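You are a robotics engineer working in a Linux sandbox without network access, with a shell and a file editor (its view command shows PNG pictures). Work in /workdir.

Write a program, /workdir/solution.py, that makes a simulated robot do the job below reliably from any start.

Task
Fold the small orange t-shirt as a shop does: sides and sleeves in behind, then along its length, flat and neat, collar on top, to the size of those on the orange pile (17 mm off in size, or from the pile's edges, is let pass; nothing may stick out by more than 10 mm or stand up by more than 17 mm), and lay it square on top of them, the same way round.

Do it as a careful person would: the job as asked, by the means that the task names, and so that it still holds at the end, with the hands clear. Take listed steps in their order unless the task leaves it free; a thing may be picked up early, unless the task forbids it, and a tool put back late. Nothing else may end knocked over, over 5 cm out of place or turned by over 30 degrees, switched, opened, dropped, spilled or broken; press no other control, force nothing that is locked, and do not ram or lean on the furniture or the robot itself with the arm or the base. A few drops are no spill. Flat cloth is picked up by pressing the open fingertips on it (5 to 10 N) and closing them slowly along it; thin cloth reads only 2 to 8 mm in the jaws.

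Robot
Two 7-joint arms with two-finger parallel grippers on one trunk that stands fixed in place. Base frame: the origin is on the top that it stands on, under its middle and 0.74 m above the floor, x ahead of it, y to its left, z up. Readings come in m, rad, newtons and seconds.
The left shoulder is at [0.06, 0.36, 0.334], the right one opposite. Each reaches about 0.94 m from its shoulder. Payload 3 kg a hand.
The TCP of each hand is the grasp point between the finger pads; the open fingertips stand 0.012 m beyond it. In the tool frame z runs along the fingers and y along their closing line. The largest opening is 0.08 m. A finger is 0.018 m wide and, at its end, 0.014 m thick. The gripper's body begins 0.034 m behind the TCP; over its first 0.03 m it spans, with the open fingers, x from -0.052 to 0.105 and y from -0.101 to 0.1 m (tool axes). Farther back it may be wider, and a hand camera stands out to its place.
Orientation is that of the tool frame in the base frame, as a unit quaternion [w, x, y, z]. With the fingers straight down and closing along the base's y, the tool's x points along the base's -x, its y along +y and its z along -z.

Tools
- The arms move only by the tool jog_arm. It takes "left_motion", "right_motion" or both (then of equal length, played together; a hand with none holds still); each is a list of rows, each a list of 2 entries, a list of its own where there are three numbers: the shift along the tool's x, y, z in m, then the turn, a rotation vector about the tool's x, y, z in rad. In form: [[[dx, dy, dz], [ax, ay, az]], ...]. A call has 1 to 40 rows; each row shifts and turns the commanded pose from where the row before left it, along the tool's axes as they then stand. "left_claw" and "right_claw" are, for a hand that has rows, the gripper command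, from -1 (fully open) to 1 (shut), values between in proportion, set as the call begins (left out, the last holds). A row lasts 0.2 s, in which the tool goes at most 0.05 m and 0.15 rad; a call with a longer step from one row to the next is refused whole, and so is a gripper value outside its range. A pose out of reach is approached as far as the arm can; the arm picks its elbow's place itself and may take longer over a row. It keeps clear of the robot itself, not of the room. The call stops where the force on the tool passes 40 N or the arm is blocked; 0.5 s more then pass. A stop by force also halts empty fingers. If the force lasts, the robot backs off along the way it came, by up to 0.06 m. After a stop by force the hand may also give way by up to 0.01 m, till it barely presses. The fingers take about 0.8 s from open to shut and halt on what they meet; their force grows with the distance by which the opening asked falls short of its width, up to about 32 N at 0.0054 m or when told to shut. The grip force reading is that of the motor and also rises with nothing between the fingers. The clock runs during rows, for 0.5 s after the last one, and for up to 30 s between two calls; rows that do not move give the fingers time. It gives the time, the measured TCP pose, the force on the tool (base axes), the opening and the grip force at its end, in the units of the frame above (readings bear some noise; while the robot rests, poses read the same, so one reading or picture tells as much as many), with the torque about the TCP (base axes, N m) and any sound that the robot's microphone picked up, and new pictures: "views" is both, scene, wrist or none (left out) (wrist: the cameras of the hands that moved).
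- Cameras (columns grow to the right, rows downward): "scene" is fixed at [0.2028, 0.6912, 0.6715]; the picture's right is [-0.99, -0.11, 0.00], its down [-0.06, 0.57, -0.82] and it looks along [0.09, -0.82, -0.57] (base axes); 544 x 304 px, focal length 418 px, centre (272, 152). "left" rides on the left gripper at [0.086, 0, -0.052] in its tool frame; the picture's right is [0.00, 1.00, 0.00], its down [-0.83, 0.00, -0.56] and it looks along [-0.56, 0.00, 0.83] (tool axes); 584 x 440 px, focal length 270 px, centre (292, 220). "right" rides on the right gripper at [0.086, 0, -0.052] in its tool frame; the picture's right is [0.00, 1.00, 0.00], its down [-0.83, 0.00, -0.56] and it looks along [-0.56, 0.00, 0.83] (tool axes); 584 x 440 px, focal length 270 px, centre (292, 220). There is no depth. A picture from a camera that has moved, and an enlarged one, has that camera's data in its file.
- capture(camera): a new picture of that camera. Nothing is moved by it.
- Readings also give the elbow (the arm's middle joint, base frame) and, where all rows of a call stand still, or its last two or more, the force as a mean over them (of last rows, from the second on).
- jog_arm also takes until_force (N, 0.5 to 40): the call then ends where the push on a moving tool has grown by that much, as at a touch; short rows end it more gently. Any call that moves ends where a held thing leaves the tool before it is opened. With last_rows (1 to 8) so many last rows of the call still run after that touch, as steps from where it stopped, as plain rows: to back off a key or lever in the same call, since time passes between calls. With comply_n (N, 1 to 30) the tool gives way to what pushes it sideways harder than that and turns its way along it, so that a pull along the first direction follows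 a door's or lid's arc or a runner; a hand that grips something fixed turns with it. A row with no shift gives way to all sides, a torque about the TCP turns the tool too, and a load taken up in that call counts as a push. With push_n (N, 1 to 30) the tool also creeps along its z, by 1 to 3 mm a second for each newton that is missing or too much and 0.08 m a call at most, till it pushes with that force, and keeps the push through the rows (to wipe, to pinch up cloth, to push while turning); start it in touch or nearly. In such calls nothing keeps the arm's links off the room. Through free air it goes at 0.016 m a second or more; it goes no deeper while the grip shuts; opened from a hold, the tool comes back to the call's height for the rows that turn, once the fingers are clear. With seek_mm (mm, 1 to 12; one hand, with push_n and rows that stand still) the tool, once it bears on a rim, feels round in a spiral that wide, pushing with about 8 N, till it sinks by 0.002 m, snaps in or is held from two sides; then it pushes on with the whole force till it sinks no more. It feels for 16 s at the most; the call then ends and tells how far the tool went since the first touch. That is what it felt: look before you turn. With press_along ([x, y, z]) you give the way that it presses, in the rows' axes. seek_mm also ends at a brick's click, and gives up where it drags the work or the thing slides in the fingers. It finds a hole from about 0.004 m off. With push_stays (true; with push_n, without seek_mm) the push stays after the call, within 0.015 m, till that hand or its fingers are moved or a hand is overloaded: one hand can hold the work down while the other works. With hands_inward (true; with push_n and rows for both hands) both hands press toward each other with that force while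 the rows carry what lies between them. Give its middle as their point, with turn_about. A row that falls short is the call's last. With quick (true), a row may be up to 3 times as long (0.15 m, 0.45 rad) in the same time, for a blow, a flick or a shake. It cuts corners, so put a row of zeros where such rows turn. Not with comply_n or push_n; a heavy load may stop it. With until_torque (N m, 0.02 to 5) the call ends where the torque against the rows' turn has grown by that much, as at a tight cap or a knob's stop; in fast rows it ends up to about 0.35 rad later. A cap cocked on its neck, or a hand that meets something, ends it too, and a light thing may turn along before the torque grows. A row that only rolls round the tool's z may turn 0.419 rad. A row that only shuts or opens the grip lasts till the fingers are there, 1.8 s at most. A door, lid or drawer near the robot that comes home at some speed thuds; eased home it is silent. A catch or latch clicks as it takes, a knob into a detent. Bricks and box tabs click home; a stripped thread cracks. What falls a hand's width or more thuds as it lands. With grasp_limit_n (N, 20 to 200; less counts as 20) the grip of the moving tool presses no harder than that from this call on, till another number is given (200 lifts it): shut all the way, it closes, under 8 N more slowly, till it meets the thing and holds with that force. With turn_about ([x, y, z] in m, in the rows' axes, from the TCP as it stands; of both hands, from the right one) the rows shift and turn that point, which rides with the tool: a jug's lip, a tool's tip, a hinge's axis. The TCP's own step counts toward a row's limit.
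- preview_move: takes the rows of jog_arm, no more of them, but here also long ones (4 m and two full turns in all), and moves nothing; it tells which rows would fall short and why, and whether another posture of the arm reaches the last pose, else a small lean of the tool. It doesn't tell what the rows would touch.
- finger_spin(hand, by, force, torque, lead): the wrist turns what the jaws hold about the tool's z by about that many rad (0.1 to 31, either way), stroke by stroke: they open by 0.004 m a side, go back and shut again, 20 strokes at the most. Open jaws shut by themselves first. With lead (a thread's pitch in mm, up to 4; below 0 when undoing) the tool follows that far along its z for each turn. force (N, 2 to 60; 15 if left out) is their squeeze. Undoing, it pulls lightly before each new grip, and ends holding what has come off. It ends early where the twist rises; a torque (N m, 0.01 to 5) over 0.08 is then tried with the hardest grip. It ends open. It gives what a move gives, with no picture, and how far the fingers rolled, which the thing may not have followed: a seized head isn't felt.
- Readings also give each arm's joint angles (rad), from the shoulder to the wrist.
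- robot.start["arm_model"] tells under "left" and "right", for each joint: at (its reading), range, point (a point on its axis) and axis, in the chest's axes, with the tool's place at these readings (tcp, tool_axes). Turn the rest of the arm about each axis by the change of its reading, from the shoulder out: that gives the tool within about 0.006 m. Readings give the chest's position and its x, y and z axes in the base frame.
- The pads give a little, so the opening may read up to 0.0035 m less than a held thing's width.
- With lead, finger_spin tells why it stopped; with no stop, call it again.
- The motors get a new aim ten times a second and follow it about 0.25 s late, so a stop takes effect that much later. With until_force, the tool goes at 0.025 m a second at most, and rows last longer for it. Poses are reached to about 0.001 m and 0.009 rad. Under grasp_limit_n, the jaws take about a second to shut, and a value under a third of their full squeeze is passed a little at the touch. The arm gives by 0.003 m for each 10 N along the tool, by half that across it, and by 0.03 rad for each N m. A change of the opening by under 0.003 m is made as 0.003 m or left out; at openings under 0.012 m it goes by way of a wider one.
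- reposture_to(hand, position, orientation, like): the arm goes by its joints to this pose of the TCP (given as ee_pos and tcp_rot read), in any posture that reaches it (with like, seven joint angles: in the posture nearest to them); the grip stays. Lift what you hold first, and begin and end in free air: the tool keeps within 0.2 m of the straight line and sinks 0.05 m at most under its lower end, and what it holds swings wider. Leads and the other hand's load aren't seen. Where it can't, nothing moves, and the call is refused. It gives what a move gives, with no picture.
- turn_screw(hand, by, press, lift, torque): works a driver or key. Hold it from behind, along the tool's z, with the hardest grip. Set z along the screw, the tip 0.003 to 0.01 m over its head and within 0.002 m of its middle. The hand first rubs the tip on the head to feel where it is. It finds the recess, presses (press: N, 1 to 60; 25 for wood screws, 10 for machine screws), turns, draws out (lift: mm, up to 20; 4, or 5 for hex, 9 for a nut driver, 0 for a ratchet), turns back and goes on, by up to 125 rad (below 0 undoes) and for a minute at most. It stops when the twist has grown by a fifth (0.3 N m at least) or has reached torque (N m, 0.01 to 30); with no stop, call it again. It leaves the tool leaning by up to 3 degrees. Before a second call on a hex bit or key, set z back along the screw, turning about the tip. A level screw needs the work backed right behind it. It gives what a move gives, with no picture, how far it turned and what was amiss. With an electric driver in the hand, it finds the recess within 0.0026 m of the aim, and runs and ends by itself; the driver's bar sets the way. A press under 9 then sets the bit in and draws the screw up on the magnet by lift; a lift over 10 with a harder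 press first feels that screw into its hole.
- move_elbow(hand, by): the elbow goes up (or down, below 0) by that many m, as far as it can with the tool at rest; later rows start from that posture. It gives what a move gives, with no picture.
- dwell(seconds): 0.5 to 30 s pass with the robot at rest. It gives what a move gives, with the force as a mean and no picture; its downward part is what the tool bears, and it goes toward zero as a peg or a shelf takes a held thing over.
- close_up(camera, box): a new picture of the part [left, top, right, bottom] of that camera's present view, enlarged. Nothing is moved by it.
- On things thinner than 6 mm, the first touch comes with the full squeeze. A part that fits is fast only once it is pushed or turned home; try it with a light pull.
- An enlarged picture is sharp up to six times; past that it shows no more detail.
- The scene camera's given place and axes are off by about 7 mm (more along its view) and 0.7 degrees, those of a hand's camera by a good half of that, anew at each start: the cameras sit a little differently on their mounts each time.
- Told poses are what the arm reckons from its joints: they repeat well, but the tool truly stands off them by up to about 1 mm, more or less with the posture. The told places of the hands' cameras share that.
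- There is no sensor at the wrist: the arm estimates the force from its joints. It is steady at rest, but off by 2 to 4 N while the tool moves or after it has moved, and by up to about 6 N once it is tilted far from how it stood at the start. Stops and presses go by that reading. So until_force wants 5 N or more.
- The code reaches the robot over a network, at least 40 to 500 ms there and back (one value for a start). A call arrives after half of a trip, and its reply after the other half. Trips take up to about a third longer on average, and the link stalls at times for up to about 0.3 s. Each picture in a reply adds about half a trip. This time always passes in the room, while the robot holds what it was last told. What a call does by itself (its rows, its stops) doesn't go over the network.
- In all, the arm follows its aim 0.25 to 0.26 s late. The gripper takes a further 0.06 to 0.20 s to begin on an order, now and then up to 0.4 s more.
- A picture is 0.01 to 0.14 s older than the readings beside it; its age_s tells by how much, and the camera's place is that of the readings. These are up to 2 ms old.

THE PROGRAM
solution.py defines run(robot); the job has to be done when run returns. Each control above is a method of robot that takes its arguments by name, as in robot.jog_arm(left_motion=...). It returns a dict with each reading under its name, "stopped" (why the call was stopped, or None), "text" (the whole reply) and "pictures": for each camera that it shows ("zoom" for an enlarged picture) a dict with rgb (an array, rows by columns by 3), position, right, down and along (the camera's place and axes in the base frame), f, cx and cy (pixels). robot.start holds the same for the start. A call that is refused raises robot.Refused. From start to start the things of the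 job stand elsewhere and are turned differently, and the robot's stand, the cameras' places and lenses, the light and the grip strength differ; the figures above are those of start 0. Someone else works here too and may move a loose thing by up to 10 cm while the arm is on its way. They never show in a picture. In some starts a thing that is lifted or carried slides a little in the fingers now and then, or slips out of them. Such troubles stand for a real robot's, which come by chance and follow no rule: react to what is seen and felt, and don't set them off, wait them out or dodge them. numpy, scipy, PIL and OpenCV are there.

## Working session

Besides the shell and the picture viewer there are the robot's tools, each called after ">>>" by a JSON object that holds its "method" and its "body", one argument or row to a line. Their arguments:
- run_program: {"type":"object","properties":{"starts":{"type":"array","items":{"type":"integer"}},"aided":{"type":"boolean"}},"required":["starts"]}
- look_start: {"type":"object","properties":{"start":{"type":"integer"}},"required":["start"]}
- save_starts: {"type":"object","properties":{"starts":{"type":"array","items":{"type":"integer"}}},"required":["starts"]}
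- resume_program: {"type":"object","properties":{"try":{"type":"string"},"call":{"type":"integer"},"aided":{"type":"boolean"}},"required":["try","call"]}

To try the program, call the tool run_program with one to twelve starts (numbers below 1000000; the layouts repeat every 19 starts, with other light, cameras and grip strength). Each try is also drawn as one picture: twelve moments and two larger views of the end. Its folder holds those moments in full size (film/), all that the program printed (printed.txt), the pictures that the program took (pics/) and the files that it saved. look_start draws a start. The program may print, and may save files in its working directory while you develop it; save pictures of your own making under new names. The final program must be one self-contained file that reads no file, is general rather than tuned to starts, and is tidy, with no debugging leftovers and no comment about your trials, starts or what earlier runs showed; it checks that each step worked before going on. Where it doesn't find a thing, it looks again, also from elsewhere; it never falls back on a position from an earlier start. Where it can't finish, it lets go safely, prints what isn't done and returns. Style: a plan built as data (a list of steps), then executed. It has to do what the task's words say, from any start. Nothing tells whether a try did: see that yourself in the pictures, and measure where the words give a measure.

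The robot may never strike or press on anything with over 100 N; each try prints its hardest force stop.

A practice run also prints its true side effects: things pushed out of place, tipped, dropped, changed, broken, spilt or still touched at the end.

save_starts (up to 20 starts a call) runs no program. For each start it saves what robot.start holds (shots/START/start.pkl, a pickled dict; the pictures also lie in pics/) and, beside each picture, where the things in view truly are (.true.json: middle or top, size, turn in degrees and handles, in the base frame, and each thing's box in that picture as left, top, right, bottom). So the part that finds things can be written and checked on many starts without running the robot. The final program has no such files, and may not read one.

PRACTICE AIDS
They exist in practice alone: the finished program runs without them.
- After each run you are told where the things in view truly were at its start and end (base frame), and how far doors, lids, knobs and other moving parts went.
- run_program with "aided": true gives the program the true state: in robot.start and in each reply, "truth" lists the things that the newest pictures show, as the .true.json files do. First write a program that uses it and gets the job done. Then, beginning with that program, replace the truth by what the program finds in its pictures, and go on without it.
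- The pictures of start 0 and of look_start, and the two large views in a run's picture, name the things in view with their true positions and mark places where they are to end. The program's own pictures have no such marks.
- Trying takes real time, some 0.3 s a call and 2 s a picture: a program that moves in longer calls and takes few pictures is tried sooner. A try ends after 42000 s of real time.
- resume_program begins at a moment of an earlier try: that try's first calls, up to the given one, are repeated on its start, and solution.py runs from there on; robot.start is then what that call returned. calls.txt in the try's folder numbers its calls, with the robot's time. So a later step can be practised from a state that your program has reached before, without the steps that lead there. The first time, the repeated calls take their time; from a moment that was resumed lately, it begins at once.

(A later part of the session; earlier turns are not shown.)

```bash
cd /workdir && sed -n 1,520p src/c_job.py
```

```text
# ---------------------------------------------------------------- the job

LENGTH = 0.425               # the flat shirt, from hem to collar
HALF_BODY = 0.155            # ... from its middle to a side seam
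HALF_SPAN = 0.25             # ... and to the tip of a sleeve
SLEEVE_ALONG = 0.315         # from the hem to the tip of a sleeve
HEM_GRIP, SLEEVE_GRIP = 0.018, 0.315  # from the hem to the hands that hold one side
SHOULDER_IN = 0.184          # from the tip of a sleeve to where the side fold meets the shoulder
DIAGONAL = 0.52              # from the tip of a sleeve to the far corner of the hem
LEAST_HANG = 0.487           # of the shirt that is held by one of these
BITE = 0.027                 # of cloth from an edge that a pinch takes in
FOLD_BITE = 0.036            # ... and of the folded shirt, to get all its plies
FOLD_ROUND = 0.009           # by which a side fold bulges beyond its line
HALF_HEM = 0.068             # from the folded shirt's middle to each of the hands that hold its hem
HALF_GRIP = 0.071            # ... and its fold
OVER_PILE = (11, 11)         # leans of the two hands above the pile
PILE_SIDES = 0.412           # length and width of a folded shirt together
PILE_X = (0.55, 0.59)        # where both hands reach the pile
SPREAD = 0.014               # by which the folded shirt widens while it hangs
BOARD_HALF = 0.115           # of the board under the pile, across
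HIGHEST = 0.081              # of the shirt on the pile, where it lies flat
TRAILING = 31                # the bearing in which the shirt is drawn out from the right hand
MOST_LAYINGS = 6             # of the spread shirt, before it is picked up anew
MOST_TIDYINGS = 3            # of the shirt on the pile
MOST_MISSES = 3              # pinches in vain, before a step is given up
MOST_SETBACKS = 40           # ... and steps in vain, before the job is
PATIENCE = 1800              # seconds after which a step is not tried again

HANGING = point(0.15, -0.28, 0.63)
PARKED = {LEFT: (point(0.62, 0.08, 0.32), facing(-30)),
          RIGHT: (point(0.03, -0.60, 0.30), facing(-20))}

Step = namedtuple("Step", "name action again_from")
Corner = namedtuple("Corner", "tip way angle is_cuff")
Flat = namedtuple("Flat", "frame length hem_corner sleeve_tip fault")


class Job:
    """What is known of the table, and where the work is to be done on it."""

    def __init__(self, robot):
        self.rig = Rig(robot, table_angle=45.0)
        self.table_edge = None       # y of the open edge
        self.clear_to = None         # x up to which the table is needed
        self.site = None             # hem's middle of the flat shirt, toward the collar
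        self.strip_site = None       # the same once both sides are folded
        self.pile = None
        self.pushed = 0.0            # how far the board is from its own place
        self.lead = None             # the corner to pick up next if no sleeve's end shows
        self.by_cuff = False         # whether the shirt was picked up by a sleeve's end that showed
        self.hang = None             # from the right hand down to the shirt's lowest corner
        self.drawing_yaw = None      # of that hand, for this corner to trail
        self.drawings = 0            # how often the shirt has been drawn out by the present hold
        self.flat = None             # the shirt as last seen flat
        self.layings = 0             # how often it has been laid along the first fold
        self.packet = None           # fold's middle of the folded shirt, toward the collar
        self.on_pile = False
        self.tidyings = 0            # how often it has been tidied there
        self.neat = False            # whether it was seen to lie square there

    def choose_sites(self, table_end):
        """Work as near the open edge as may be, where both arms have room, and leave room for the pile."""
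        self.clear_to = min(0.58, table_end - 0.18)
        edge, end = max(self.table_edge, -0.39), self.clear_to
        sleeve = Frame(point(end - 0.405, edge + 0.022), 171)
        self.site = Frame(sleeve.at(-SLEEVE_ALONG, HALF_SPAN), sleeve.angle)
        self.strip_site = Frame(point(end - 0.11, edge + 0.10), 180)

    @property
    def half_strip(self):
        """From the shirt's middle to where its sides are folded."""
        return (self.pile.width - SPREAD) / 2

    def park(self, *hands):
        for hand in hands:
            if np.linalg.norm(self.rig.position(hand) - PARKED[hand][0]) > 0.01:
                self.rig.travel(hand, *PARKED[hand])

    def on_table(self, place, margin=0.04):
        return point(place[0], max(place[1], self.table_edge + margin), place[2])

    def see_shirt(self, hand, centre, half, height, yaw, slant=0.0, z=0.006):
        """Look for the shirt at a place; where it isn't seen, once more from higher up."""
        try:
            return find_shirt(self.rig.look(hand, centre, half, height, yaw, slant), self.pile, centre, z)
        except Setback:
            return find_shirt(self.rig.look(hand, centre, 0.45, 0.5, yaw, slant), self.pile, centre, z)

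    def see_pile(self):
        """Find the pile anew from straight above it, widening the view if it has gone."""
        for half, height in ((0.2, 0.34), (0.4, 0.5), (0.2, 0.34)):
            frame = self.pile.frame
            found = find_pile(self.rig.look(LEFT, frame.origin, half, height, frame.angle - 90), frame.angle)
            if found is not None:
                self.pile = found
                if span(found.frame.origin - frame.origin) < 0.04:
                    return found
        raise Setback("the pile is not in view")


def survey(job):
    """Find the mat, the table's edge and the pile, and choose where to fold."""
    rig = job.rig
    rig.shift({hand: [0 * UP] for hand in HANDS}, opening=0.08)
    job.park(RIGHT)
    for centre in (point(0.40, -0.18), point(0.55, -0.12), point(0.45, -0.28)):
        picture = rig.look(LEFT, centre, 0.6, 0.55, -90)
        job.pile = find_pile(picture)
        if job.pile is not None:
            break
    else:
        raise Setback("the pile is not in view")
    angle, job.table_edge, table_end = find_mat(picture)
    if abs(angle) > 2:
        rig.axes = turn(UP, angle) @ rig.axes
        raise Setback("the table stands turned")
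    job.choose_sites(table_end)
    job.park(LEFT)


def align_cameras(job):
    """Find how far each hand's camera is off its told place: turned about, it shows the table shifted."""
    rig = job.rig
    for hand, centre, yaws in ((LEFT, point(0.36, -0.26), (-135, 45)), (RIGHT, point(0.3, -0.2), (100, -80))):
        pictures, rotations = zip(*[(rig.look(hand, centre, 0.3, 0.3, yaw), rig.rotation(hand)) for yaw in yaws])
        error = np.linalg.lstsq((rotations[0] - rotations[1])[:2], shift_between(*pictures), rcond=None)[0]
        if np.linalg.norm(error) > 0.014:
            raise Setback("the shirt moved between two pictures")
        rig.camera_error[hand] += error
        job.park(LEFT)


def near_side(pile):
    """The x of the pile's nearest corner."""
    return min(pile.frame.at(end * pile.length / 2, -pile.width / 2)[0] for end in (-1, 1))


def find_heap(job):
    return job.see_shirt(RIGHT, point(0.24, -0.2), 0.45, 0.52, 0)


def bring_into_reach(job):
    """If the shirt lies at the robot's foot, press on it and slide it out onto the mat."""
    rig, goal = job.rig, point(min(0.255, near_side(job.pile) - 0.12), -0.14)
    middle = find_heap(job).middle
    if middle[0] < min(goal[0] - 0.02, 0.2):
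        lead = 0.03 * heading(bearing(goal - middle))
        rig.travel(RIGHT, level(middle + lead, 0.16), facing(bearing(lead)))
        rig.move({RIGHT: [(level(middle + lead, 0.07), None)]})
        rig.move({RIGHT: [(level(middle + lead, 0.025), None)]}, step=0.005, until_force=8)
        rig.press([RIGHT], 6)
        rig.move({RIGHT: [(level(goal + lead, rig.position(RIGHT)[2]), None)]}, step=0.015, push_n=6)
        rig.shift({RIGHT: [0.12 * UP]})


def can_pinch(job, points):
    """Which of these places the right hand gets to, clear of the edge, the robot and the pile."""
    def beyond(place, distance):
        return np.linalg.norm(points[..., :2] - place[:2], axis=-1) > distance

    shoulder = job.rig.shoulder(RIGHT)
    return ((points[..., 1] > job.table_edge + 0.012) & beyond(point(0, 0), 0.17)
            & beyond(shoulder, 0.295) & ~beyond(shoulder, 0.73) & beyond(job.pile.frame.origin, 0.19))


def choose_corner(job, shirt):
    """The tip of a sleeve if one shows; else the corner last noted, or the one farthest out."""
    allowed = can_pinch(job, shirt.points)
    if not allowed.any():
        raise Setback("the shirt lies out of reach")
    for tip, way, side in shirt.cuffs():
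        if can_pinch(job, tip):
            return Corner(tip, heading(bearing(way) - 20 * side), 90, True)
    if job.lead is not None:
        near = allowed & (np.linalg.norm(shirt.points - job.lead.tip[:2], axis=1) < 0.035)
        if near.any():
            return job.lead._replace(tip=shirt.tip(job.lead.way, near)[0])
    offsets = shirt.points[allowed] - shirt.middle[:2]
    tip, way = shirt.tip(heading(bearing(max(offsets, key=span))), allowed)
    return Corner(tip, way, shirt.angle_at(tip), False)


def pick_up(job):
    """Lift the shirt by one corner with the right hand."""
    rig = job.rig
    shirt = find_heap(job)
    centre = point(min(shirt.middle[0], 0.3), shirt.middle[1])
    size = np.abs(shirt.points - centre[:2]).max()
    shirt = job.see_shirt(RIGHT, centre, 1.2 * size + 0.07, min(0.2 + 1.2 * size, 0.52), 0, z=0.003)
    job.lead = tip, way, _, job.by_cuff = choose_corner(job, shirt)
    yaw = max(closing_yaw(way, -15), -82)
    rig.travel(RIGHT, level(tip, 0.12), facing(yaw))
    rig.pinch_corner(RIGHT, tip, way, yaw)
    job.lead, job.drawings = None, 0
    inward = 0.05 * heading(bearing(shirt.middle - tip))
    rig.move({RIGHT: [(level(tip, 0.04), facing(yaw)), (level(tip + inward, 0.08), facing(yaw))]})
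    rig.travel(RIGHT, level(shirt.middle, 0.35), facing(yaw))


def hang_up(job):
    job.park(LEFT)
    job.rig.travel(RIGHT, HANGING, facing(yaw_of(job.rig.rotation(RIGHT))))


def measure_pile(job):
    """Measure the pile from straight above; its size tells how far the camera is off along its view."""
    rig, pile = job.rig, job.see_pile()
    scale = PILE_SIDES / (pile.length + pile.width)
    if not 0.9 < scale < 1.1:
        raise Setback("the pile is not seen whole")
    rig.camera_error[LEFT] += rig.rotation(LEFT).T @ UP * (scale - 1) * (pile.picture.position[2] - PILE_RIM)
    job.pile = pile._replace(length=scale * pile.length, width=scale * pile.width)


def push_board(job, distance):
    """Slide the board with the pile away from the robot, or toward it, by its edge."""
    rig, start = job.rig, job.pile.frame
    way = np.sign(distance) * start.across
    yaw, lean, z, play = (bearing(-way), 33, 0.017, 0.034) if job.on_pile else (start.angle + 90, 8, 0.0155, 0.031)
    rotation = leaning(facing(yaw), -way, lean)
    begin = start.origin - (BOARD_HALF + 0.04) * way + z * UP
    hand, near = LEFT, rig.reaches(LEFT, begin + 0.14 * UP, rotation) and rig.reaches(LEFT, begin, rotation)
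    if distance < 0 and not near:
        begin, play = begin + 0.014 * way + 0.038 * start.along, play - 0.014
    if distance > 0 and not near and job.on_pile:
        hand = RIGHT
        job.park(LEFT)
    if distance < 0:
        rig.travel(hand, level(start.origin, 0.2), rotation)
        rig.move({hand: [(begin + 0.12 * UP, None), (begin + 0.06 * UP, None)]})
    else:
        rig.travel(hand, begin + 0.14 * UP, rotation)
        rig.move({hand: [(begin + 0.06 * UP, rotation)]})
    if rig.move({hand: [(begin, None)]}, step=0.005, until_force=12):
        rig.shift({hand: [0.12 * UP]})
        raise Setback("the fingers met something beside the board")
    rig.move({hand: [(begin + (play + abs(distance)) * way, None)]}, step=0.012)
    rig.shift({hand: [-0.02 * way, -0.03 * way + 0.15 * UP]})
    if hand == RIGHT:
        job.park(RIGHT)
    job.pile = job.pile._replace(frame=Frame(start.origin + abs(distance) * way, start.angle))
    job.pushed += (job.see_pile().frame.origin - start.origin) @ start.across


def room_lacking(job):
    """How far the board must slide for the hands to clear the pile at the hem."""
    return (job.clear_to - near_side(job.pile)) / job.pile.frame.across[0]


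def make_room(job):
    if room_lacking(job) > 0.005:
        push_board(job, room_lacking(job) + 0.005)
    if room_lacking(job) > 0.015:
        raise Setback("the pile is still in the way")
    job.park(LEFT)


def see_hanging(job):
    """Find the shirt's lowest corner, and how the hand must be turned for it to trail."""
    rig, hand = job.rig, job.rig.position(RIGHT)
    pictures = [rig.picture(LEFT, level(hand, 0.13) + 0.33 * heading(side), facing(side + 180, 56),
                            box=[150, 160, 434, 440]) for side in (20, -25)]
    rig.check_grips()
    lowest = find_lowest(pictures, hand)
    yaw = yaw_of(rig.rotation(RIGHT)) + TRAILING - bearing(lowest - hand) + (0, 40)[job.drawings]
    job.hang, job.drawing_yaw = hand[2] - lowest[2], np.clip(wrap(yaw - 105) + 105, -75, 195)
    job.park(LEFT)


def draw_out(job):
    """Lower the hanging shirt on a shallow path, so that its lowest corner trails behind."""
    rig, hand, touch = job.rig, facing(job.drawing_yaw), point(0.38, -0.19)
    start, end = (touch + min(job.hang / (DIAGONAL - 0.02), 1) * (place - touch)
                  for place in (point(0.54, -0.09, 0.6), job.on_table(point(0.1, -0.35, 0.19))))
    rig.travel(RIGHT, HANGING, hand)
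    rig.move({RIGHT: [(start, hand)]}, calm=True, rest=2)
    rig.move({RIGHT: [(level(start + ahead * (end - start), start[2] + down * (end - start)[2]), hand)
                      for ahead, down in ((0.25, 0.1), (0.5, 0.3), (0.75, 0.6), (1, 1))]})
    job.drawings += 1


def see_corner(job, hand, guess, toward, yaw):
    """The outermost corner of the cloth toward a bearing."""
    shirt = job.see_shirt(hand, guess, 0.2, 0.3, yaw, slant=18)
    tip, way = shirt.tip(heading(toward), shirt.points[:, 0] < max(job.clear_to, shirt.middle[0]))
    if tip[1] < job.table_edge + 0.012:
        raise Setback("the corner hangs over the table's edge")
    way = heading(toward + np.clip(wrap(bearing(way) - toward), -35, 35))
    return Corner(tip, way, shirt.angle_at(tip), any(span(tip - cuff.tip) < 0.03 for cuff in shirt.cuffs()))


def take_hem_corner(job):
    """Pinch the trailing corner. Where that is a sleeve's end, the shirt is to be picked up by it instead."""
    corner = see_corner(job, LEFT, point(0.4, -0.17), TRAILING, -59)
    gap = span(corner.tip - job.rig.position(RIGHT))
    if job.hang > LEAST_HANG and (corner.angle > 135 or gap < 0.32) and job.drawings == 1:
        return hang_up
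    if gap < 0.27 or corner.is_cuff and not (job.by_cuff and job.hang > LEAST_HANG):
        job.lead = corner
        raise Setback("the right hand does not hold a sleeve's end")
    job.rig.pinch_corner(LEFT, corner.tip, corner.way, closing_yaw(corner.way, -59))


def lay_doubled(job):
    """Stretch the diagonal and lay the shirt down doubled, with a free sleeve trailing."""
    rig, line, way = job.rig, heading(-82), heading(8)
    gap = min(np.linalg.norm(rig.position(LEFT) - rig.position(RIGHT)), 0.37)
    start, twist = point(0.21, -0.07, 0.38), closing_yaw(line, max(job.drawing_yaw, 0)) + 10
    turned = {LEFT: facing(-12), RIGHT: facing(twist - 10)}
    rig.follow([{LEFT: (place, facing(yaw)), RIGHT: (place + gap * heading(toward), facing(yaw + twist))}
                for place, yaw, toward in ((point(0.42, -0.08, 0.24), -50, -140), (point(0.36, -0.06, 0.36), -30, -115),
                                           (start, -10, -82))])
    for hand in HANDS:
        rig.raise_elbow(hand)
    rig.move({RIGHT: [(start + 0.45 * line, None)]}, step=0.005, until_force=6)
    gap = span(rig.position(RIGHT) - rig.position(LEFT)) - 0.015
    path = [level(start + ahead * way, z) for ahead, z in ((0.0, 0.33), (0.06, 0.29), (0.17, 0.2))]
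    rig.move({LEFT: [(place, turned[LEFT]) for place in path + [point(0.47, -0.06, 0.12)]],
              RIGHT: [(place + gap * line, turned[RIGHT]) for place in path]
              + [(point(0.46, -0.44, 0.12), turned[RIGHT])]}, step=0.035)
    rig.move({RIGHT: [(job.on_table(point(0.44, -0.42, 0.045)), None)]}, step=0.035)
    rig.release({RIGHT: 0.005 * line}, opening=0.04)
    rig.raise_elbow(LEFT)


def take_other_sleeve(job):
    """Pinch the trailing sleeve. Where the left hand holds something else, the shirt is to be picked up by it anew."""
    corner = see_corner(job, RIGHT, point(0.25, -0.16), 151, 40)
    gap = span(corner.tip - job.rig.position(LEFT))
    if gap < 0.2 or job.hang < LEAST_HANG - 0.012 * (corner.is_cuff and gap > 0.24):
        job.lead = corner
        raise Setback("the left hand does not hold the hem's corner")
    job.rig.pinch_corner(RIGHT, corner.tip, corner.way, closing_yaw(corner.way, 40))
    job.layings = 0


def lay_flat(job):
    """Hang the shirt by one side, lay it out and fold that side over in the same sweep."""
    rig, site = job.rig, job.site
    upright = facing(site.angle - 180)
    grips = {LEFT: (HEM_GRIP, HALF_BODY - BITE), RIGHT: (SLEEVE_GRIP, HALF_SPAN - BITE)}
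    drop = HALF_SPAN - HALF_BODY
    # Turning the sleeve keeps the collar from curling under.
    twists = {LEFT: 0, RIGHT: 55}
    # Way left to its place in the spread shirt, height, lean and part of the turn of the hand that has the sleeve.
    sweep = [(0.343, 0.515, 0, 1), (0.583, 0.505, 0, 1), (0.583, 0.465, 0, 1), (0.458, 0.425, 0, 1),
             (0.253, 0.31, 10, 1), (0.115, 0.215, 24, 0.4)]
    stations = [{hand: (site.at(grips[hand][0], grips[hand][1] - short + lower * min(short / 0.25, 1), z - lower),
                        leaning(facing(site.angle - 180 + part * twists[hand]), -site.across, lean * (hand == RIGHT)))
                 for hand, lower in ((LEFT, drop), (RIGHT, 0.0))} for short, z, lean, part in sweep]
    # Place across the shirt, height and lean of the left hand and of the right while they fold.
    hem_end, sleeve_end = (2 * job.half_strip - 2 * FOLD_ROUND - grips[hand][1] for hand in HANDS)
    fold = [((0.095, 0.085, 0), (0.137, 0.175, 28)), ((0.10, 0.05, 0), (0.115, 0.135, 26)),
            ((0.08, 0.045, 3), (0.035, 0.11, 18)), ((hem_end + 0.01, 0.033, 6), (sleeve_end + 0.03, 0.065, 15)),
            ((hem_end, 0.024, 8), (sleeve_end, 0.028, 15))]
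    stations += [{hand: (site.at(grips[hand][0], across, z), leaning(upright, -site.across, lean))
                  for hand, (across, z, lean) in zip(HANDS, row)} for row in fold]
    rise = {hand: (level(0.7 * rig.position(hand) + 0.3 * stations[0][hand][0], 0.18), None) for hand in HANDS}
    rig.follow([rise] + stations[:2], rest=1)
    rig.follow(stations[2:], step=0.032)
    rig.release({hand: -0.02 * site.across for hand in HANDS})
    job.layings += 1


def read_flat(job, shirt):
    """Measure the shirt that lies with one side folded; `fault` tells what is wrong with it."""
    site = job.site
    hem, _ = shirt.ends(site, 0.05)
    fold = shirt.edge(site, 1, hem + 0.04, hem + 0.32)
    frame = Frame(site.at(hem, fold.offset + fold.slope * hem - job.half_strip),
                  site.angle - np.degrees(np.arctan(fold.slope)))
    hem, top = shirt.ends(frame, 0.06)
    frame = Frame(frame.at(hem, 0), frame.angle)
    seam = shirt.edge(frame, -1, 0.05, 0.18)
    corner = np.array(frame.local(shirt.tip(heading(frame.angle + 135))[0]))
    sleeve = np.array(frame.local(shirt.tip(heading(frame.angle + 70))[0]))
    along, across = frame.local(shirt.view.points)
    chest = (along > 0.13) & (along < 0.31) & (np.abs(across + 0.01) < 0.06)
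    faults = {
        "it lies face up": shirt.view.print_share(chest) > 0.006,
        "its length is off": not -0.015 < top - hem - LENGTH < 0.03,
        "the fold is crooked": fold.wobble > 0.012 or not -0.13 < seam.slope < 0.2,
        "the fold is off its line": not -0.033 < seam.offset + 0.12 * seam.slope + HALF_BODY < 0.022,
        "the hem's corner is tucked in": span(corner - (0.0, seam.offset)) > 0.04,
        "the sleeve is not spread": span(sleeve - (SLEEVE_ALONG, seam.offset + 0.3 * seam.slope - 0.1)) > 0.05}
    return Flat(frame, top - hem, corner, sleeve, ", ".join(fault for fault, found in faults.items() if found))


def see_flat(job):
    job.park(RIGHT)
    shirt = job.see_shirt(LEFT, job.site.at(0.2, -0.06), 0.3, 0.48, -90)
    job.flat = flat = read_flat(job, shirt)
    hem, sleeve = flat.frame.at(*flat.hem_corner), flat.frame.at(*flat.sleeve_tip)
    if not 0.22 < span(sleeve - hem) < 0.39 or min(hem[1], sleeve[1]) < job.table_edge - 0.025:
        raise Setback("the shirt has not opened out")
    if flat.fault and job.layings >= MOST_LAYINGS:
        raise Setback(flat.fault)
    return shirt


def pinch_side(job, shoulder=None):
    """Pinch the free side at the hem's corner (left hand) and at the sleeve's tip or the shoulder (right hand)."""
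    frame, _, hem_corner, sleeve_tip, _ = job.flat
    place, yaw = (frame.at(*sleeve_tip + (-0.006, 0.008)), 180) if shoulder is None else (shoulder, 0)
    grips = {LEFT: (job.on_table(frame.at(*hem_corner + (HEM_GRIP, 0.007)), 0.008), facing(frame.angle + 180)),
             RIGHT: (job.on_table(place, 0.008), facing(frame.angle + yaw))}
    job.rig.approach({hand: (place + 0.12 * UP, rotation) for hand, (place, rotation) in grips.items()})
    job.rig.pinch(grips)


def take_shoulder(job):
    """Pinch the hem's corner, and the shoulder where the free side is to be folded.

    Where the collar has turned in, the shirt is taken by the sleeve instead and laid flat once more.
    """
    shirt = see_flat(job)
    frame, length, _, sleeve_tip, fault = job.flat
    if not fault:
        return take_free_side
    if length < LENGTH - 0.027:
        pinch_side(job)
        return lay_flat
    pinch_side(job, shirt.round_from(frame.at(*sleeve_tip), -SHOULDER_IN) - 0.014 * frame.along)


def lay_folded(job):
    """Hang the shirt taut by that side and lay it on its other face, with the side folded on top."""
    rig, site, edge = job.rig, job.site, job.half_strip
    # The thinner the left hand's pinch, the less of the hem it has taken in, and the farther it has to go.
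    slack = np.clip(22 * (0.0033 - rig.now[LEFT + "_grip_width"]), -0.012, 0.02)

    def station(slope, hem, shoulder, along=0.392):
        """By the hem's slope and each hand's place across the fold's line, its height and its lean."""
        hands = (LEFT, HEM_GRIP, -180, hem + slack * heading(slope)), (RIGHT, along, 0, shoulder)
        return {hand: (site.at(along, edge + across, z), leaning(facing(site.angle + yaw), -site.across, lean))
                for hand, along, yaw, (across, z, lean) in hands}

    lift = [(90, (-0.22, 0.14, 0), (-0.2, 0.12, 0), 0.375),
            (90, (-0.2, 0.34, 0), (-0.2, 0.3, 0)),
            (90, (-0.3, 0.45, 0), (-0.3, 0.41, 0)),
            (90, (-0.47, 0.45, 0), (-0.47, 0.41, 0))]
    sweep = [(90, (-0.47, 0.43, 0), (-0.47, 0.39, 0)),
             (90, (-0.40, 0.39, 0), (-0.41, 0.35, 0)),
             (70, (-0.255, 0.29, 0), (-0.28, 0.26, 8)),
             (50, (-0.115, 0.185, 0), (-0.15, 0.16, 18)),
             (40, (-0.025, 0.115, 0), (-0.06, 0.085, 22)),
             (30, (0.008, 0.082, 0), (-0.018, 0.05, 22)),
             (25, (0.013, 0.05, 0), (-0.004, 0.034, 22)),
             (90, (-0.007, 0.045, 3), (-0.004, 0.03, 22)),
             (160, (-0.05, 0.033, 6), (-0.009, 0.024, 22), 0.39),
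             (180, (-0.06, 0.024, 8), (-0.012, 0.022, 22), 0.388)]
    rig.follow([station(*row) for row in lift], step=0.04, rest=4)
    rig.follow([station(*row) for row in sweep], step=0.03)
    rig.release({LEFT: -0.02 * site.across, RIGHT: 0.012 * site.along})
    job.layings += 1


def take_free_side(job):
    """Check that the shirt lies flat and face down, and pinch the hem's corner and the sleeve of the other side."""
    see_flat(job)
    if job.flat.fault:
        return take_shoulder
    pinch_side(job)


def fold_second_side(job):
    """Draw the shirt to the table's edge by the held side, then fold that side over."""
    rig, site = job.rig, job.strip_site
    upright, paths = facing(site.angle - 180), {}
    for hand, along, lean, height, tuck in ((LEFT, HEM_GRIP, 15, 0.028, 0.012), (RIGHT, SLEEVE_GRIP, 30, 0.04, -0.005)):
        across = job.flat.frame.local(rig.position(hand))[1]
        line = job.half_strip - FOLD_ROUND - tuck
        radius = -across - (BITE - 0.007) - line
        paths[hand] = [(level(rig.position(hand), 0.025), None), (site.at(along, -line - radius, 0.025), upright)]
        for part in np.linspace(0, 1, 7)[1:]:
            z = 0.02 + 0.8 * radius * np.sin(np.pi * part) + (height - 0.02) * part
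            paths[hand].append((site.at(along, -line - radius * np.cos(np.pi * part), z),
                                leaning(upright, site.across, lean * part)))
    rig.move(paths, step=0.028)
    rig.release({LEFT: 0.022 * site.across, RIGHT: 0.032 * site.across})


def read_strip(shirt, guess, length):
    """Frame (at the end nearer the pile), length and width of the shirt with both sides in."""
    begin, _ = shirt.ends(guess, 0.04)
    left, right = (shirt.edge(guess, side, begin + 0.03, begin + length - 0.05) for side in (-1, 1))
    slope, offset = (left.slope + right.slope) / 2, (left.offset + right.offset) / 2
    frame = Frame(guess.at(begin, offset + slope * begin), guess.angle - np.degrees(np.arctan(slope)))
    begin, end = shirt.ends(frame, 0.06)
    width = right.offset - left.offset + (right.slope - left.slope) * length / 2
    return Frame(frame.at(begin, 0), frame.angle), end - begin, width


def fold_hem_up(job):
    """With both hands, fold the hem over toward the collar to the length of the pile."""
    rig = job.rig
    job.park(RIGHT)
    shirt = job.see_shirt(LEFT, job.strip_site.at(0.2, 0), 0.26, 0.42, -90, z=0.01)
    frame, length, width = read_strip(shirt, job.strip_site, LENGTH)
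    if not -0.025 < width - 2 * job.half_strip < 0.02:
        raise Setback(f"the sides are folded to a width of {width:.3f} m")
    rig.approach(abreast(frame, 0.012, 0.13, 0.11, -6))
    # The left hand stays upright here: leaning toward its own shoulder would straighten its wrist.
    rig.pinch(abreast(frame, 0.012, 0.002, HALF_HEM, -6, (0, 12)), opening=0.048)
    drawn, end = Frame(frame.at(-0.08, 0), frame.angle), length - 0.034
    arc = [abreast(drawn.turned(0.5), end / 2 * (1 - np.cos(np.pi * part)),
                   0.028 + 0.12 * np.sin(np.pi * part) + 0.024 * part, HALF_HEM, leans=(8 * part, 12 + 4 * part))
           for part in np.linspace(0, 1, 9)[1:]]
    rig.follow([abreast(place, 0.012, 0.032, HALF_HEM, leans=(0, 12)) for place in (frame, drawn)] + arc, step=0.032)
    rig.release({hand: 0.012 * frame.along + 0.008 * UP for hand in HANDS}, opening=0.07)
    job.packet = Frame(drawn.at(length / 2, 0), frame.angle)
    job.park(RIGHT)


def see_packet(job, yaw):
    """Frame (at its fold) of the folded shirt on the mat."""
    shirt = job.see_shirt(LEFT, job.packet.at(0.11, 0), 0.19, 0.32, yaw, z=0.015)
    frame, length, width = read_strip(shirt, job.packet, job.pile.length)
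```

```bash
cd /workdir && sed -n 520,760p src/c_job.py
```

```text
    frame, length, width = read_strip(shirt, job.packet, job.pile.length)
    if not -0.035 < length - job.pile.length < 0.02 or not -0.04 < width - job.pile.width < 0.02:
        raise Setback(f"the folded shirt measures {length:.3f} by {width:.3f} m")
    if np.ptp(frame.local(shirt.points)[1]) > job.pile.width + 0.03:
        raise Setback("its halves lie askew")
    return frame


def turn_packet(job):
    """Press the spread fingers on the folded shirt and turn it, so that its fold points as the pile's collars do."""
    rig, frame, half = job.rig, see_packet(job, -90), 0.071
    start, goal = Frame(frame.at(0.098, 0), frame.angle - 90), Frame(point(0.275, -0.22), 186)
    rig.approach(abreast(start, 0, 0.115, 0.11))
    rig.follow([abreast(start, 0, z, half) for z in (0.075, 0.037)], step=0.02)
    rig.press(HANDS, 6)
    heights = {hand: rig.position(hand)[2] for hand in HANDS}
    stations = [abreast(start.toward(goal, part), 0, 0, half) for part in np.linspace(0, 1, 13)[1:]]
    rig.follow([{hand: (level(place, heights[hand]), rotation) for hand, (place, rotation) in poses.items()}
                for poses in stations], step=0.015, push_n=6)
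    rig.shift({LEFT: [0.04 * UP, 0.1 * UP], RIGHT: [0.04 * UP, 0.1 * UP - 0.07 * goal.across]})
    job.packet = Frame(goal.turned(90).at(-0.098, 0), 270)
    job.park(RIGHT)


def fetch_board(job):
    """Bring the pile to where both hands reach it, as near its own place as may be."""
    for _ in range(3):
        frame = job.see_pile().frame
        goal = np.clip(frame.origin[0] - job.pushed * frame.across[0], *PILE_X)
        if abs(frame.origin[0] - goal) < 0.02:
            return
        push_board(job, (goal - frame.origin[0]) / frame.across[0])
    raise Setback("the pile did not come within reach")


def take_fold(job):
    """Pinch the fold near both its ends."""
    rig, frame = job.rig, see_packet(job, 0).turned(180)
    opening = FOLD_BITE + 0.012
    rig.approach(abreast(frame, 0, 0.14, HALF_GRIP + 0.03, 7))
    rig.pinch(abreast(frame, opening / 2 - FOLD_BITE, 0.006, HALF_GRIP, 7), opening, 7, rows=6, enough=0.004)
    job.packet = frame.turned(180)


def lay_on_pile(job):
    """Hang the shirt by its fold and sweep it onto the pile, collar first, so that it turns face up."""
    rig, frame, pile = job.rig, job.packet.turned(180), job.pile.frame
    end = FOLD_BITE + 0.009 - job.pile.length / 2
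    lift = [(0.025, 0.07), (0.06, 0.14), (0.11, 0.21), (0.13, 0.26)]
    sweep = [(0.216, 0.263), (0.173, 0.239), (0.111, 0.2), (0.058, 0.152), (0.02, 0.114), (0.0, 0.09)]
    rig.follow([abreast(frame, -back, z, HALF_GRIP) for back, z in lift]
               + [abreast(Frame(frame.at(-0.1, 0.07), frame.angle), 0, 0.3, HALF_GRIP, leans=(4, 4)),
                  abreast(pile, end + sweep[0][0], 0.305, HALF_GRIP, leans=OVER_PILE)], step=0.035, rest=4)
    job.on_pile, job.tidyings = True, 0
    rig.follow([abreast(pile, end + ahead, z, HALF_GRIP, leans=OVER_PILE) for ahead, z in sweep], step=0.02)
    rig.release({hand: -(FOLD_BITE + 0.007) * pile.along for hand in HANDS}, opening=0.034)


def pat_flat(job):
    """Press the shirt down along both its sides, where it has the most plies."""
    rig, pile = job.rig, job.pile.frame
    for along in (-0.054, -0.024, 0.04):
        stations = [abreast(pile, along, z, HALF_HEM, leans=OVER_PILE) for z in (0.125, 0.086)]
        rig.follow(stations, step=0.02, opening=0.05)
        rig.press(HANDS, 7, rows=7)
        rig.shift({hand: [0.04 * UP] for hand in HANDS}, step=0.02)
    rig.rise(HANDS)
    rig.shift({RIGHT: [point(-0.15, -0.1)]})


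def see_laid(job):
    frame = job.pile.frame
    job.park(RIGHT)
    pictures = [job.rig.look(LEFT, frame.at(0, 0.045 * side), 0.26, 0.36, frame.angle - 90) for side in (-1, 1)]
    return find_laid(pictures, job.pile)


def tuck_in(job, side, along):
    """Push what sticks out at one side of the pile in with the flanks of the fingers."""
    rig, frame = job.rig, job.pile.frame
    hand, other = (LEFT, RIGHT)[::side]
    out = side * frame.across
    end = frame.at(np.clip(along, -0.07, 0.07), side * (job.pile.width / 2 + 0.009), PILE_TOP + 0.002)
    job.park(other)
    rig.travel(hand, end + 0.045 * out + 0.1 * UP, facing(bearing(-out)))
    rig.move({hand: [(end + 0.045 * out, None)]}, opening=0.03)
    rig.move({hand: [(end, None), (end + 0.013 * UP, None), (end + 0.013 * UP - 0.008 * out, None)]}, step=0.01)
    rig.shift({hand: [0.03 * out, 0.03 * out + 0.11 * UP]})
    rig.shift({hand: [0 * UP]}, opening=0.08)
    job.park(RIGHT)


def pat_down(job, summit):
    """Press what stands up flat with the fingertips."""
    rig = job.rig
    rig.travel(LEFT, summit + 0.1 * UP, facing(job.pile.frame.angle - 180))
    rig.move({LEFT: [(summit + 0.03 * UP, None), (summit, None)]}, step=0.02, opening=0.02)
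    rig.press([LEFT], 7, rows=7)
    rig.shift({LEFT: [0.12 * UP]}, step=0.02)
    rig.shift({LEFT: [0 * UP]}, opening=0.08)


def take_off(job):
    """Lift the shirt off the pile again with the right hand."""
    rig, place = job.rig, job.pile.frame.at(0.06, -0.05, 0.058)
    rotation = facing(bearing(place - rig.shoulder(RIGHT)))
    job.park(LEFT)
    rig.shift({LEFT: [point(0.16, 0.02)]})
    rig.travel(RIGHT, place + 0.11 * UP, rotation)
    rig.pinch({RIGHT: (place, rotation)}, 0.05, 7, rows=7)
    rig.move({RIGHT: [(level(place, 0.22), rotation), (level(place - point(0.14, 0.12), 0.55), rotation)]})
    job.on_pile, job.by_cuff, job.drawings = False, False, 0


def check_pile(job):
    """Compare the shirt with the pile under it and tidy it; where that won't do, it is to be folded anew."""
    if not job.on_pile:
        return pick_up
    laid = see_laid(job)
    overhangs = np.array([laid.ends, [overhang for _, overhang in laid.sides]])
    square = -0.017 < overhangs.min() and overhangs.max() < 0.012 and np.abs(overhangs.sum(1)).max() < 0.017
    hump = laid.summit[2] - HIGHEST
    job.neat = laid.face_up and square and hump < 0.01
    bulges = [(side, along) for side, (along, overhang) in zip((-1, 1), laid.sides) if overhang > 0.007]
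    if laid.face_up and job.tidyings < MOST_TIDYINGS and (bulges or hump > 0):
        job.tidyings += 1
        for side, along in bulges:
            tuck_in(job, side, along)
        if hump > 0:
            pat_down(job, laid.summit)
        return check_pile
    if not job.neat and job.rig.now["time_s"] < PATIENCE - 600:
        take_off(job)
        return hang_up


def return_board(job):
    for _ in range(3):
        if abs(job.pushed) < 0.038:
            break
        job.see_pile()
        push_board(job, -job.pushed)
    if abs(job.pushed) > 0.045:
        raise Setback("the board is not back in its place")
    job.park(LEFT)


PLAN = [
    Step("find the mat and the pile", survey, survey),
    Step("align the hands' cameras", align_cameras, align_cameras),
    Step("bring the shirt within reach", bring_into_reach, bring_into_reach),
    Step("pick it up by a sleeve", pick_up, bring_into_reach),
    Step("hang it up", hang_up, pick_up),
    Step("measure the pile", measure_pile, pick_up),
    Step("slide the pile out of the way", make_room, pick_up),
    Step("find its lowest corner", see_hanging, pick_up),
    Step("draw the shirt out", draw_out, pick_up),
    Step("take the corner of its hem", take_hem_corner, pick_up),
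    Step("lay it down doubled", lay_doubled, pick_up),
    Step("take the other sleeve", take_other_sleeve, pick_up),
    Step("lay it flat and fold one side in", lay_flat, pick_up),
    Step("take it by the hem and the shoulder", take_shoulder, pick_up),
    Step("lay it face down with that side folded in", lay_folded, pick_up),
    Step("take the other side", take_free_side, pick_up),
    Step("fold the other side in", fold_second_side, pick_up),
    Step("fold it along its length", fold_hem_up, pick_up),
    Step("turn the folded shirt", turn_packet, pick_up),
    Step("bring the pile within reach", fetch_board, fetch_board),
    Step("take the folded shirt by its fold", take_fold, pick_up),
    Step("lay it on the pile", lay_on_pile, check_pile),
    Step("pat it flat", pat_flat, check_pile),
    Step("check that it lies square", check_pile, check_pile),
    Step("slide the pile back", return_board, return_board),
]


def withdraw(job, hand):
    """Open a hand, raise it and take it out of the way, as far as each of these can be done."""
    rig = job.rig
    rig.holding.discard(hand)
    with suppress(Setback):
        rig.reopen([hand], max(rig.now[hand + "_grip_width"], 0.036))
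    with suppress(Setback):
        rig.shift({hand: [max(0.2 - rig.position(hand)[2], 0) * UP]})
    with suppress(Setback):
        rig.shift({hand: [0 * UP]}, opening=0.08)
    with suppress(Setback):
        job.park(hand)


def let_go(job):
    """Put down whatever is held in the middle of the table and take the hands away."""
    rig = job.rig
    spots = {LEFT: point(0.42, -0.1, 0.05), RIGHT: point(0.13, -0.26, 0.05)}
    side_by_side = len(rig.holding) == 2 and span(rig.position(LEFT) - rig.position(RIGHT)) < 0.2
    for hand in HANDS:
        if hand not in rig.holding or side_by_side and hand == LEFT:
            withdraw(job, hand)
    held = sorted(rig.holding)
    if held:
        job.on_pile = False
        try:
            rig.move({hand: [(level(spots[hand], max(rig.position(hand)[2], 0.2)), None), (spots[hand], None)]
                      for hand in held})
        except Setback:
            with suppress(Setback):
                rig.approach({hand: (level(spots[hand], 0.12), facing(0)) for hand in sorted(rig.holding)})
        with suppress(Setback):
            rig.release({hand: 0 * UP for hand in held}, opening=0.05)
    for hand in held:
        withdraw(job, hand)


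def give_up(job, steps):
    let_go(job)
    try:
        return_board(job)
        steps = [step for step in steps if step.action is not return_board]
    except Setback:
        let_go(job)
    print("Not done:", "; ".join(step.name for step in steps))


def run(robot):
    job = Job(robot)
    actions = [step.action for step in PLAN]
    index, misses, setbacks = 0, 0, 0
    while index < len(PLAN):
        step = PLAN[index]
        try:
            back_to, misses = step.action(job), 0
        except Setback as setback:
            print(f"Could not {step.name}: {setback}.")
            back_to, misses, setbacks = step.action, misses + 1, setbacks + 1
            if misses == MOST_MISSES or not isinstance(setback, Miss):
                let_go(job)
                back_to, misses = step.again_from, 0
            if setbacks > MOST_SETBACKS or job.rig.now["time_s"] > PATIENCE:
                return give_up(job, PLAN[index:])
        index = index + 1 if back_to is None else actions.index(back_to)
    print("The shirt lies folded on the pile." if job.neat else "Not done: the shirt does not lie square on the pile.")
```

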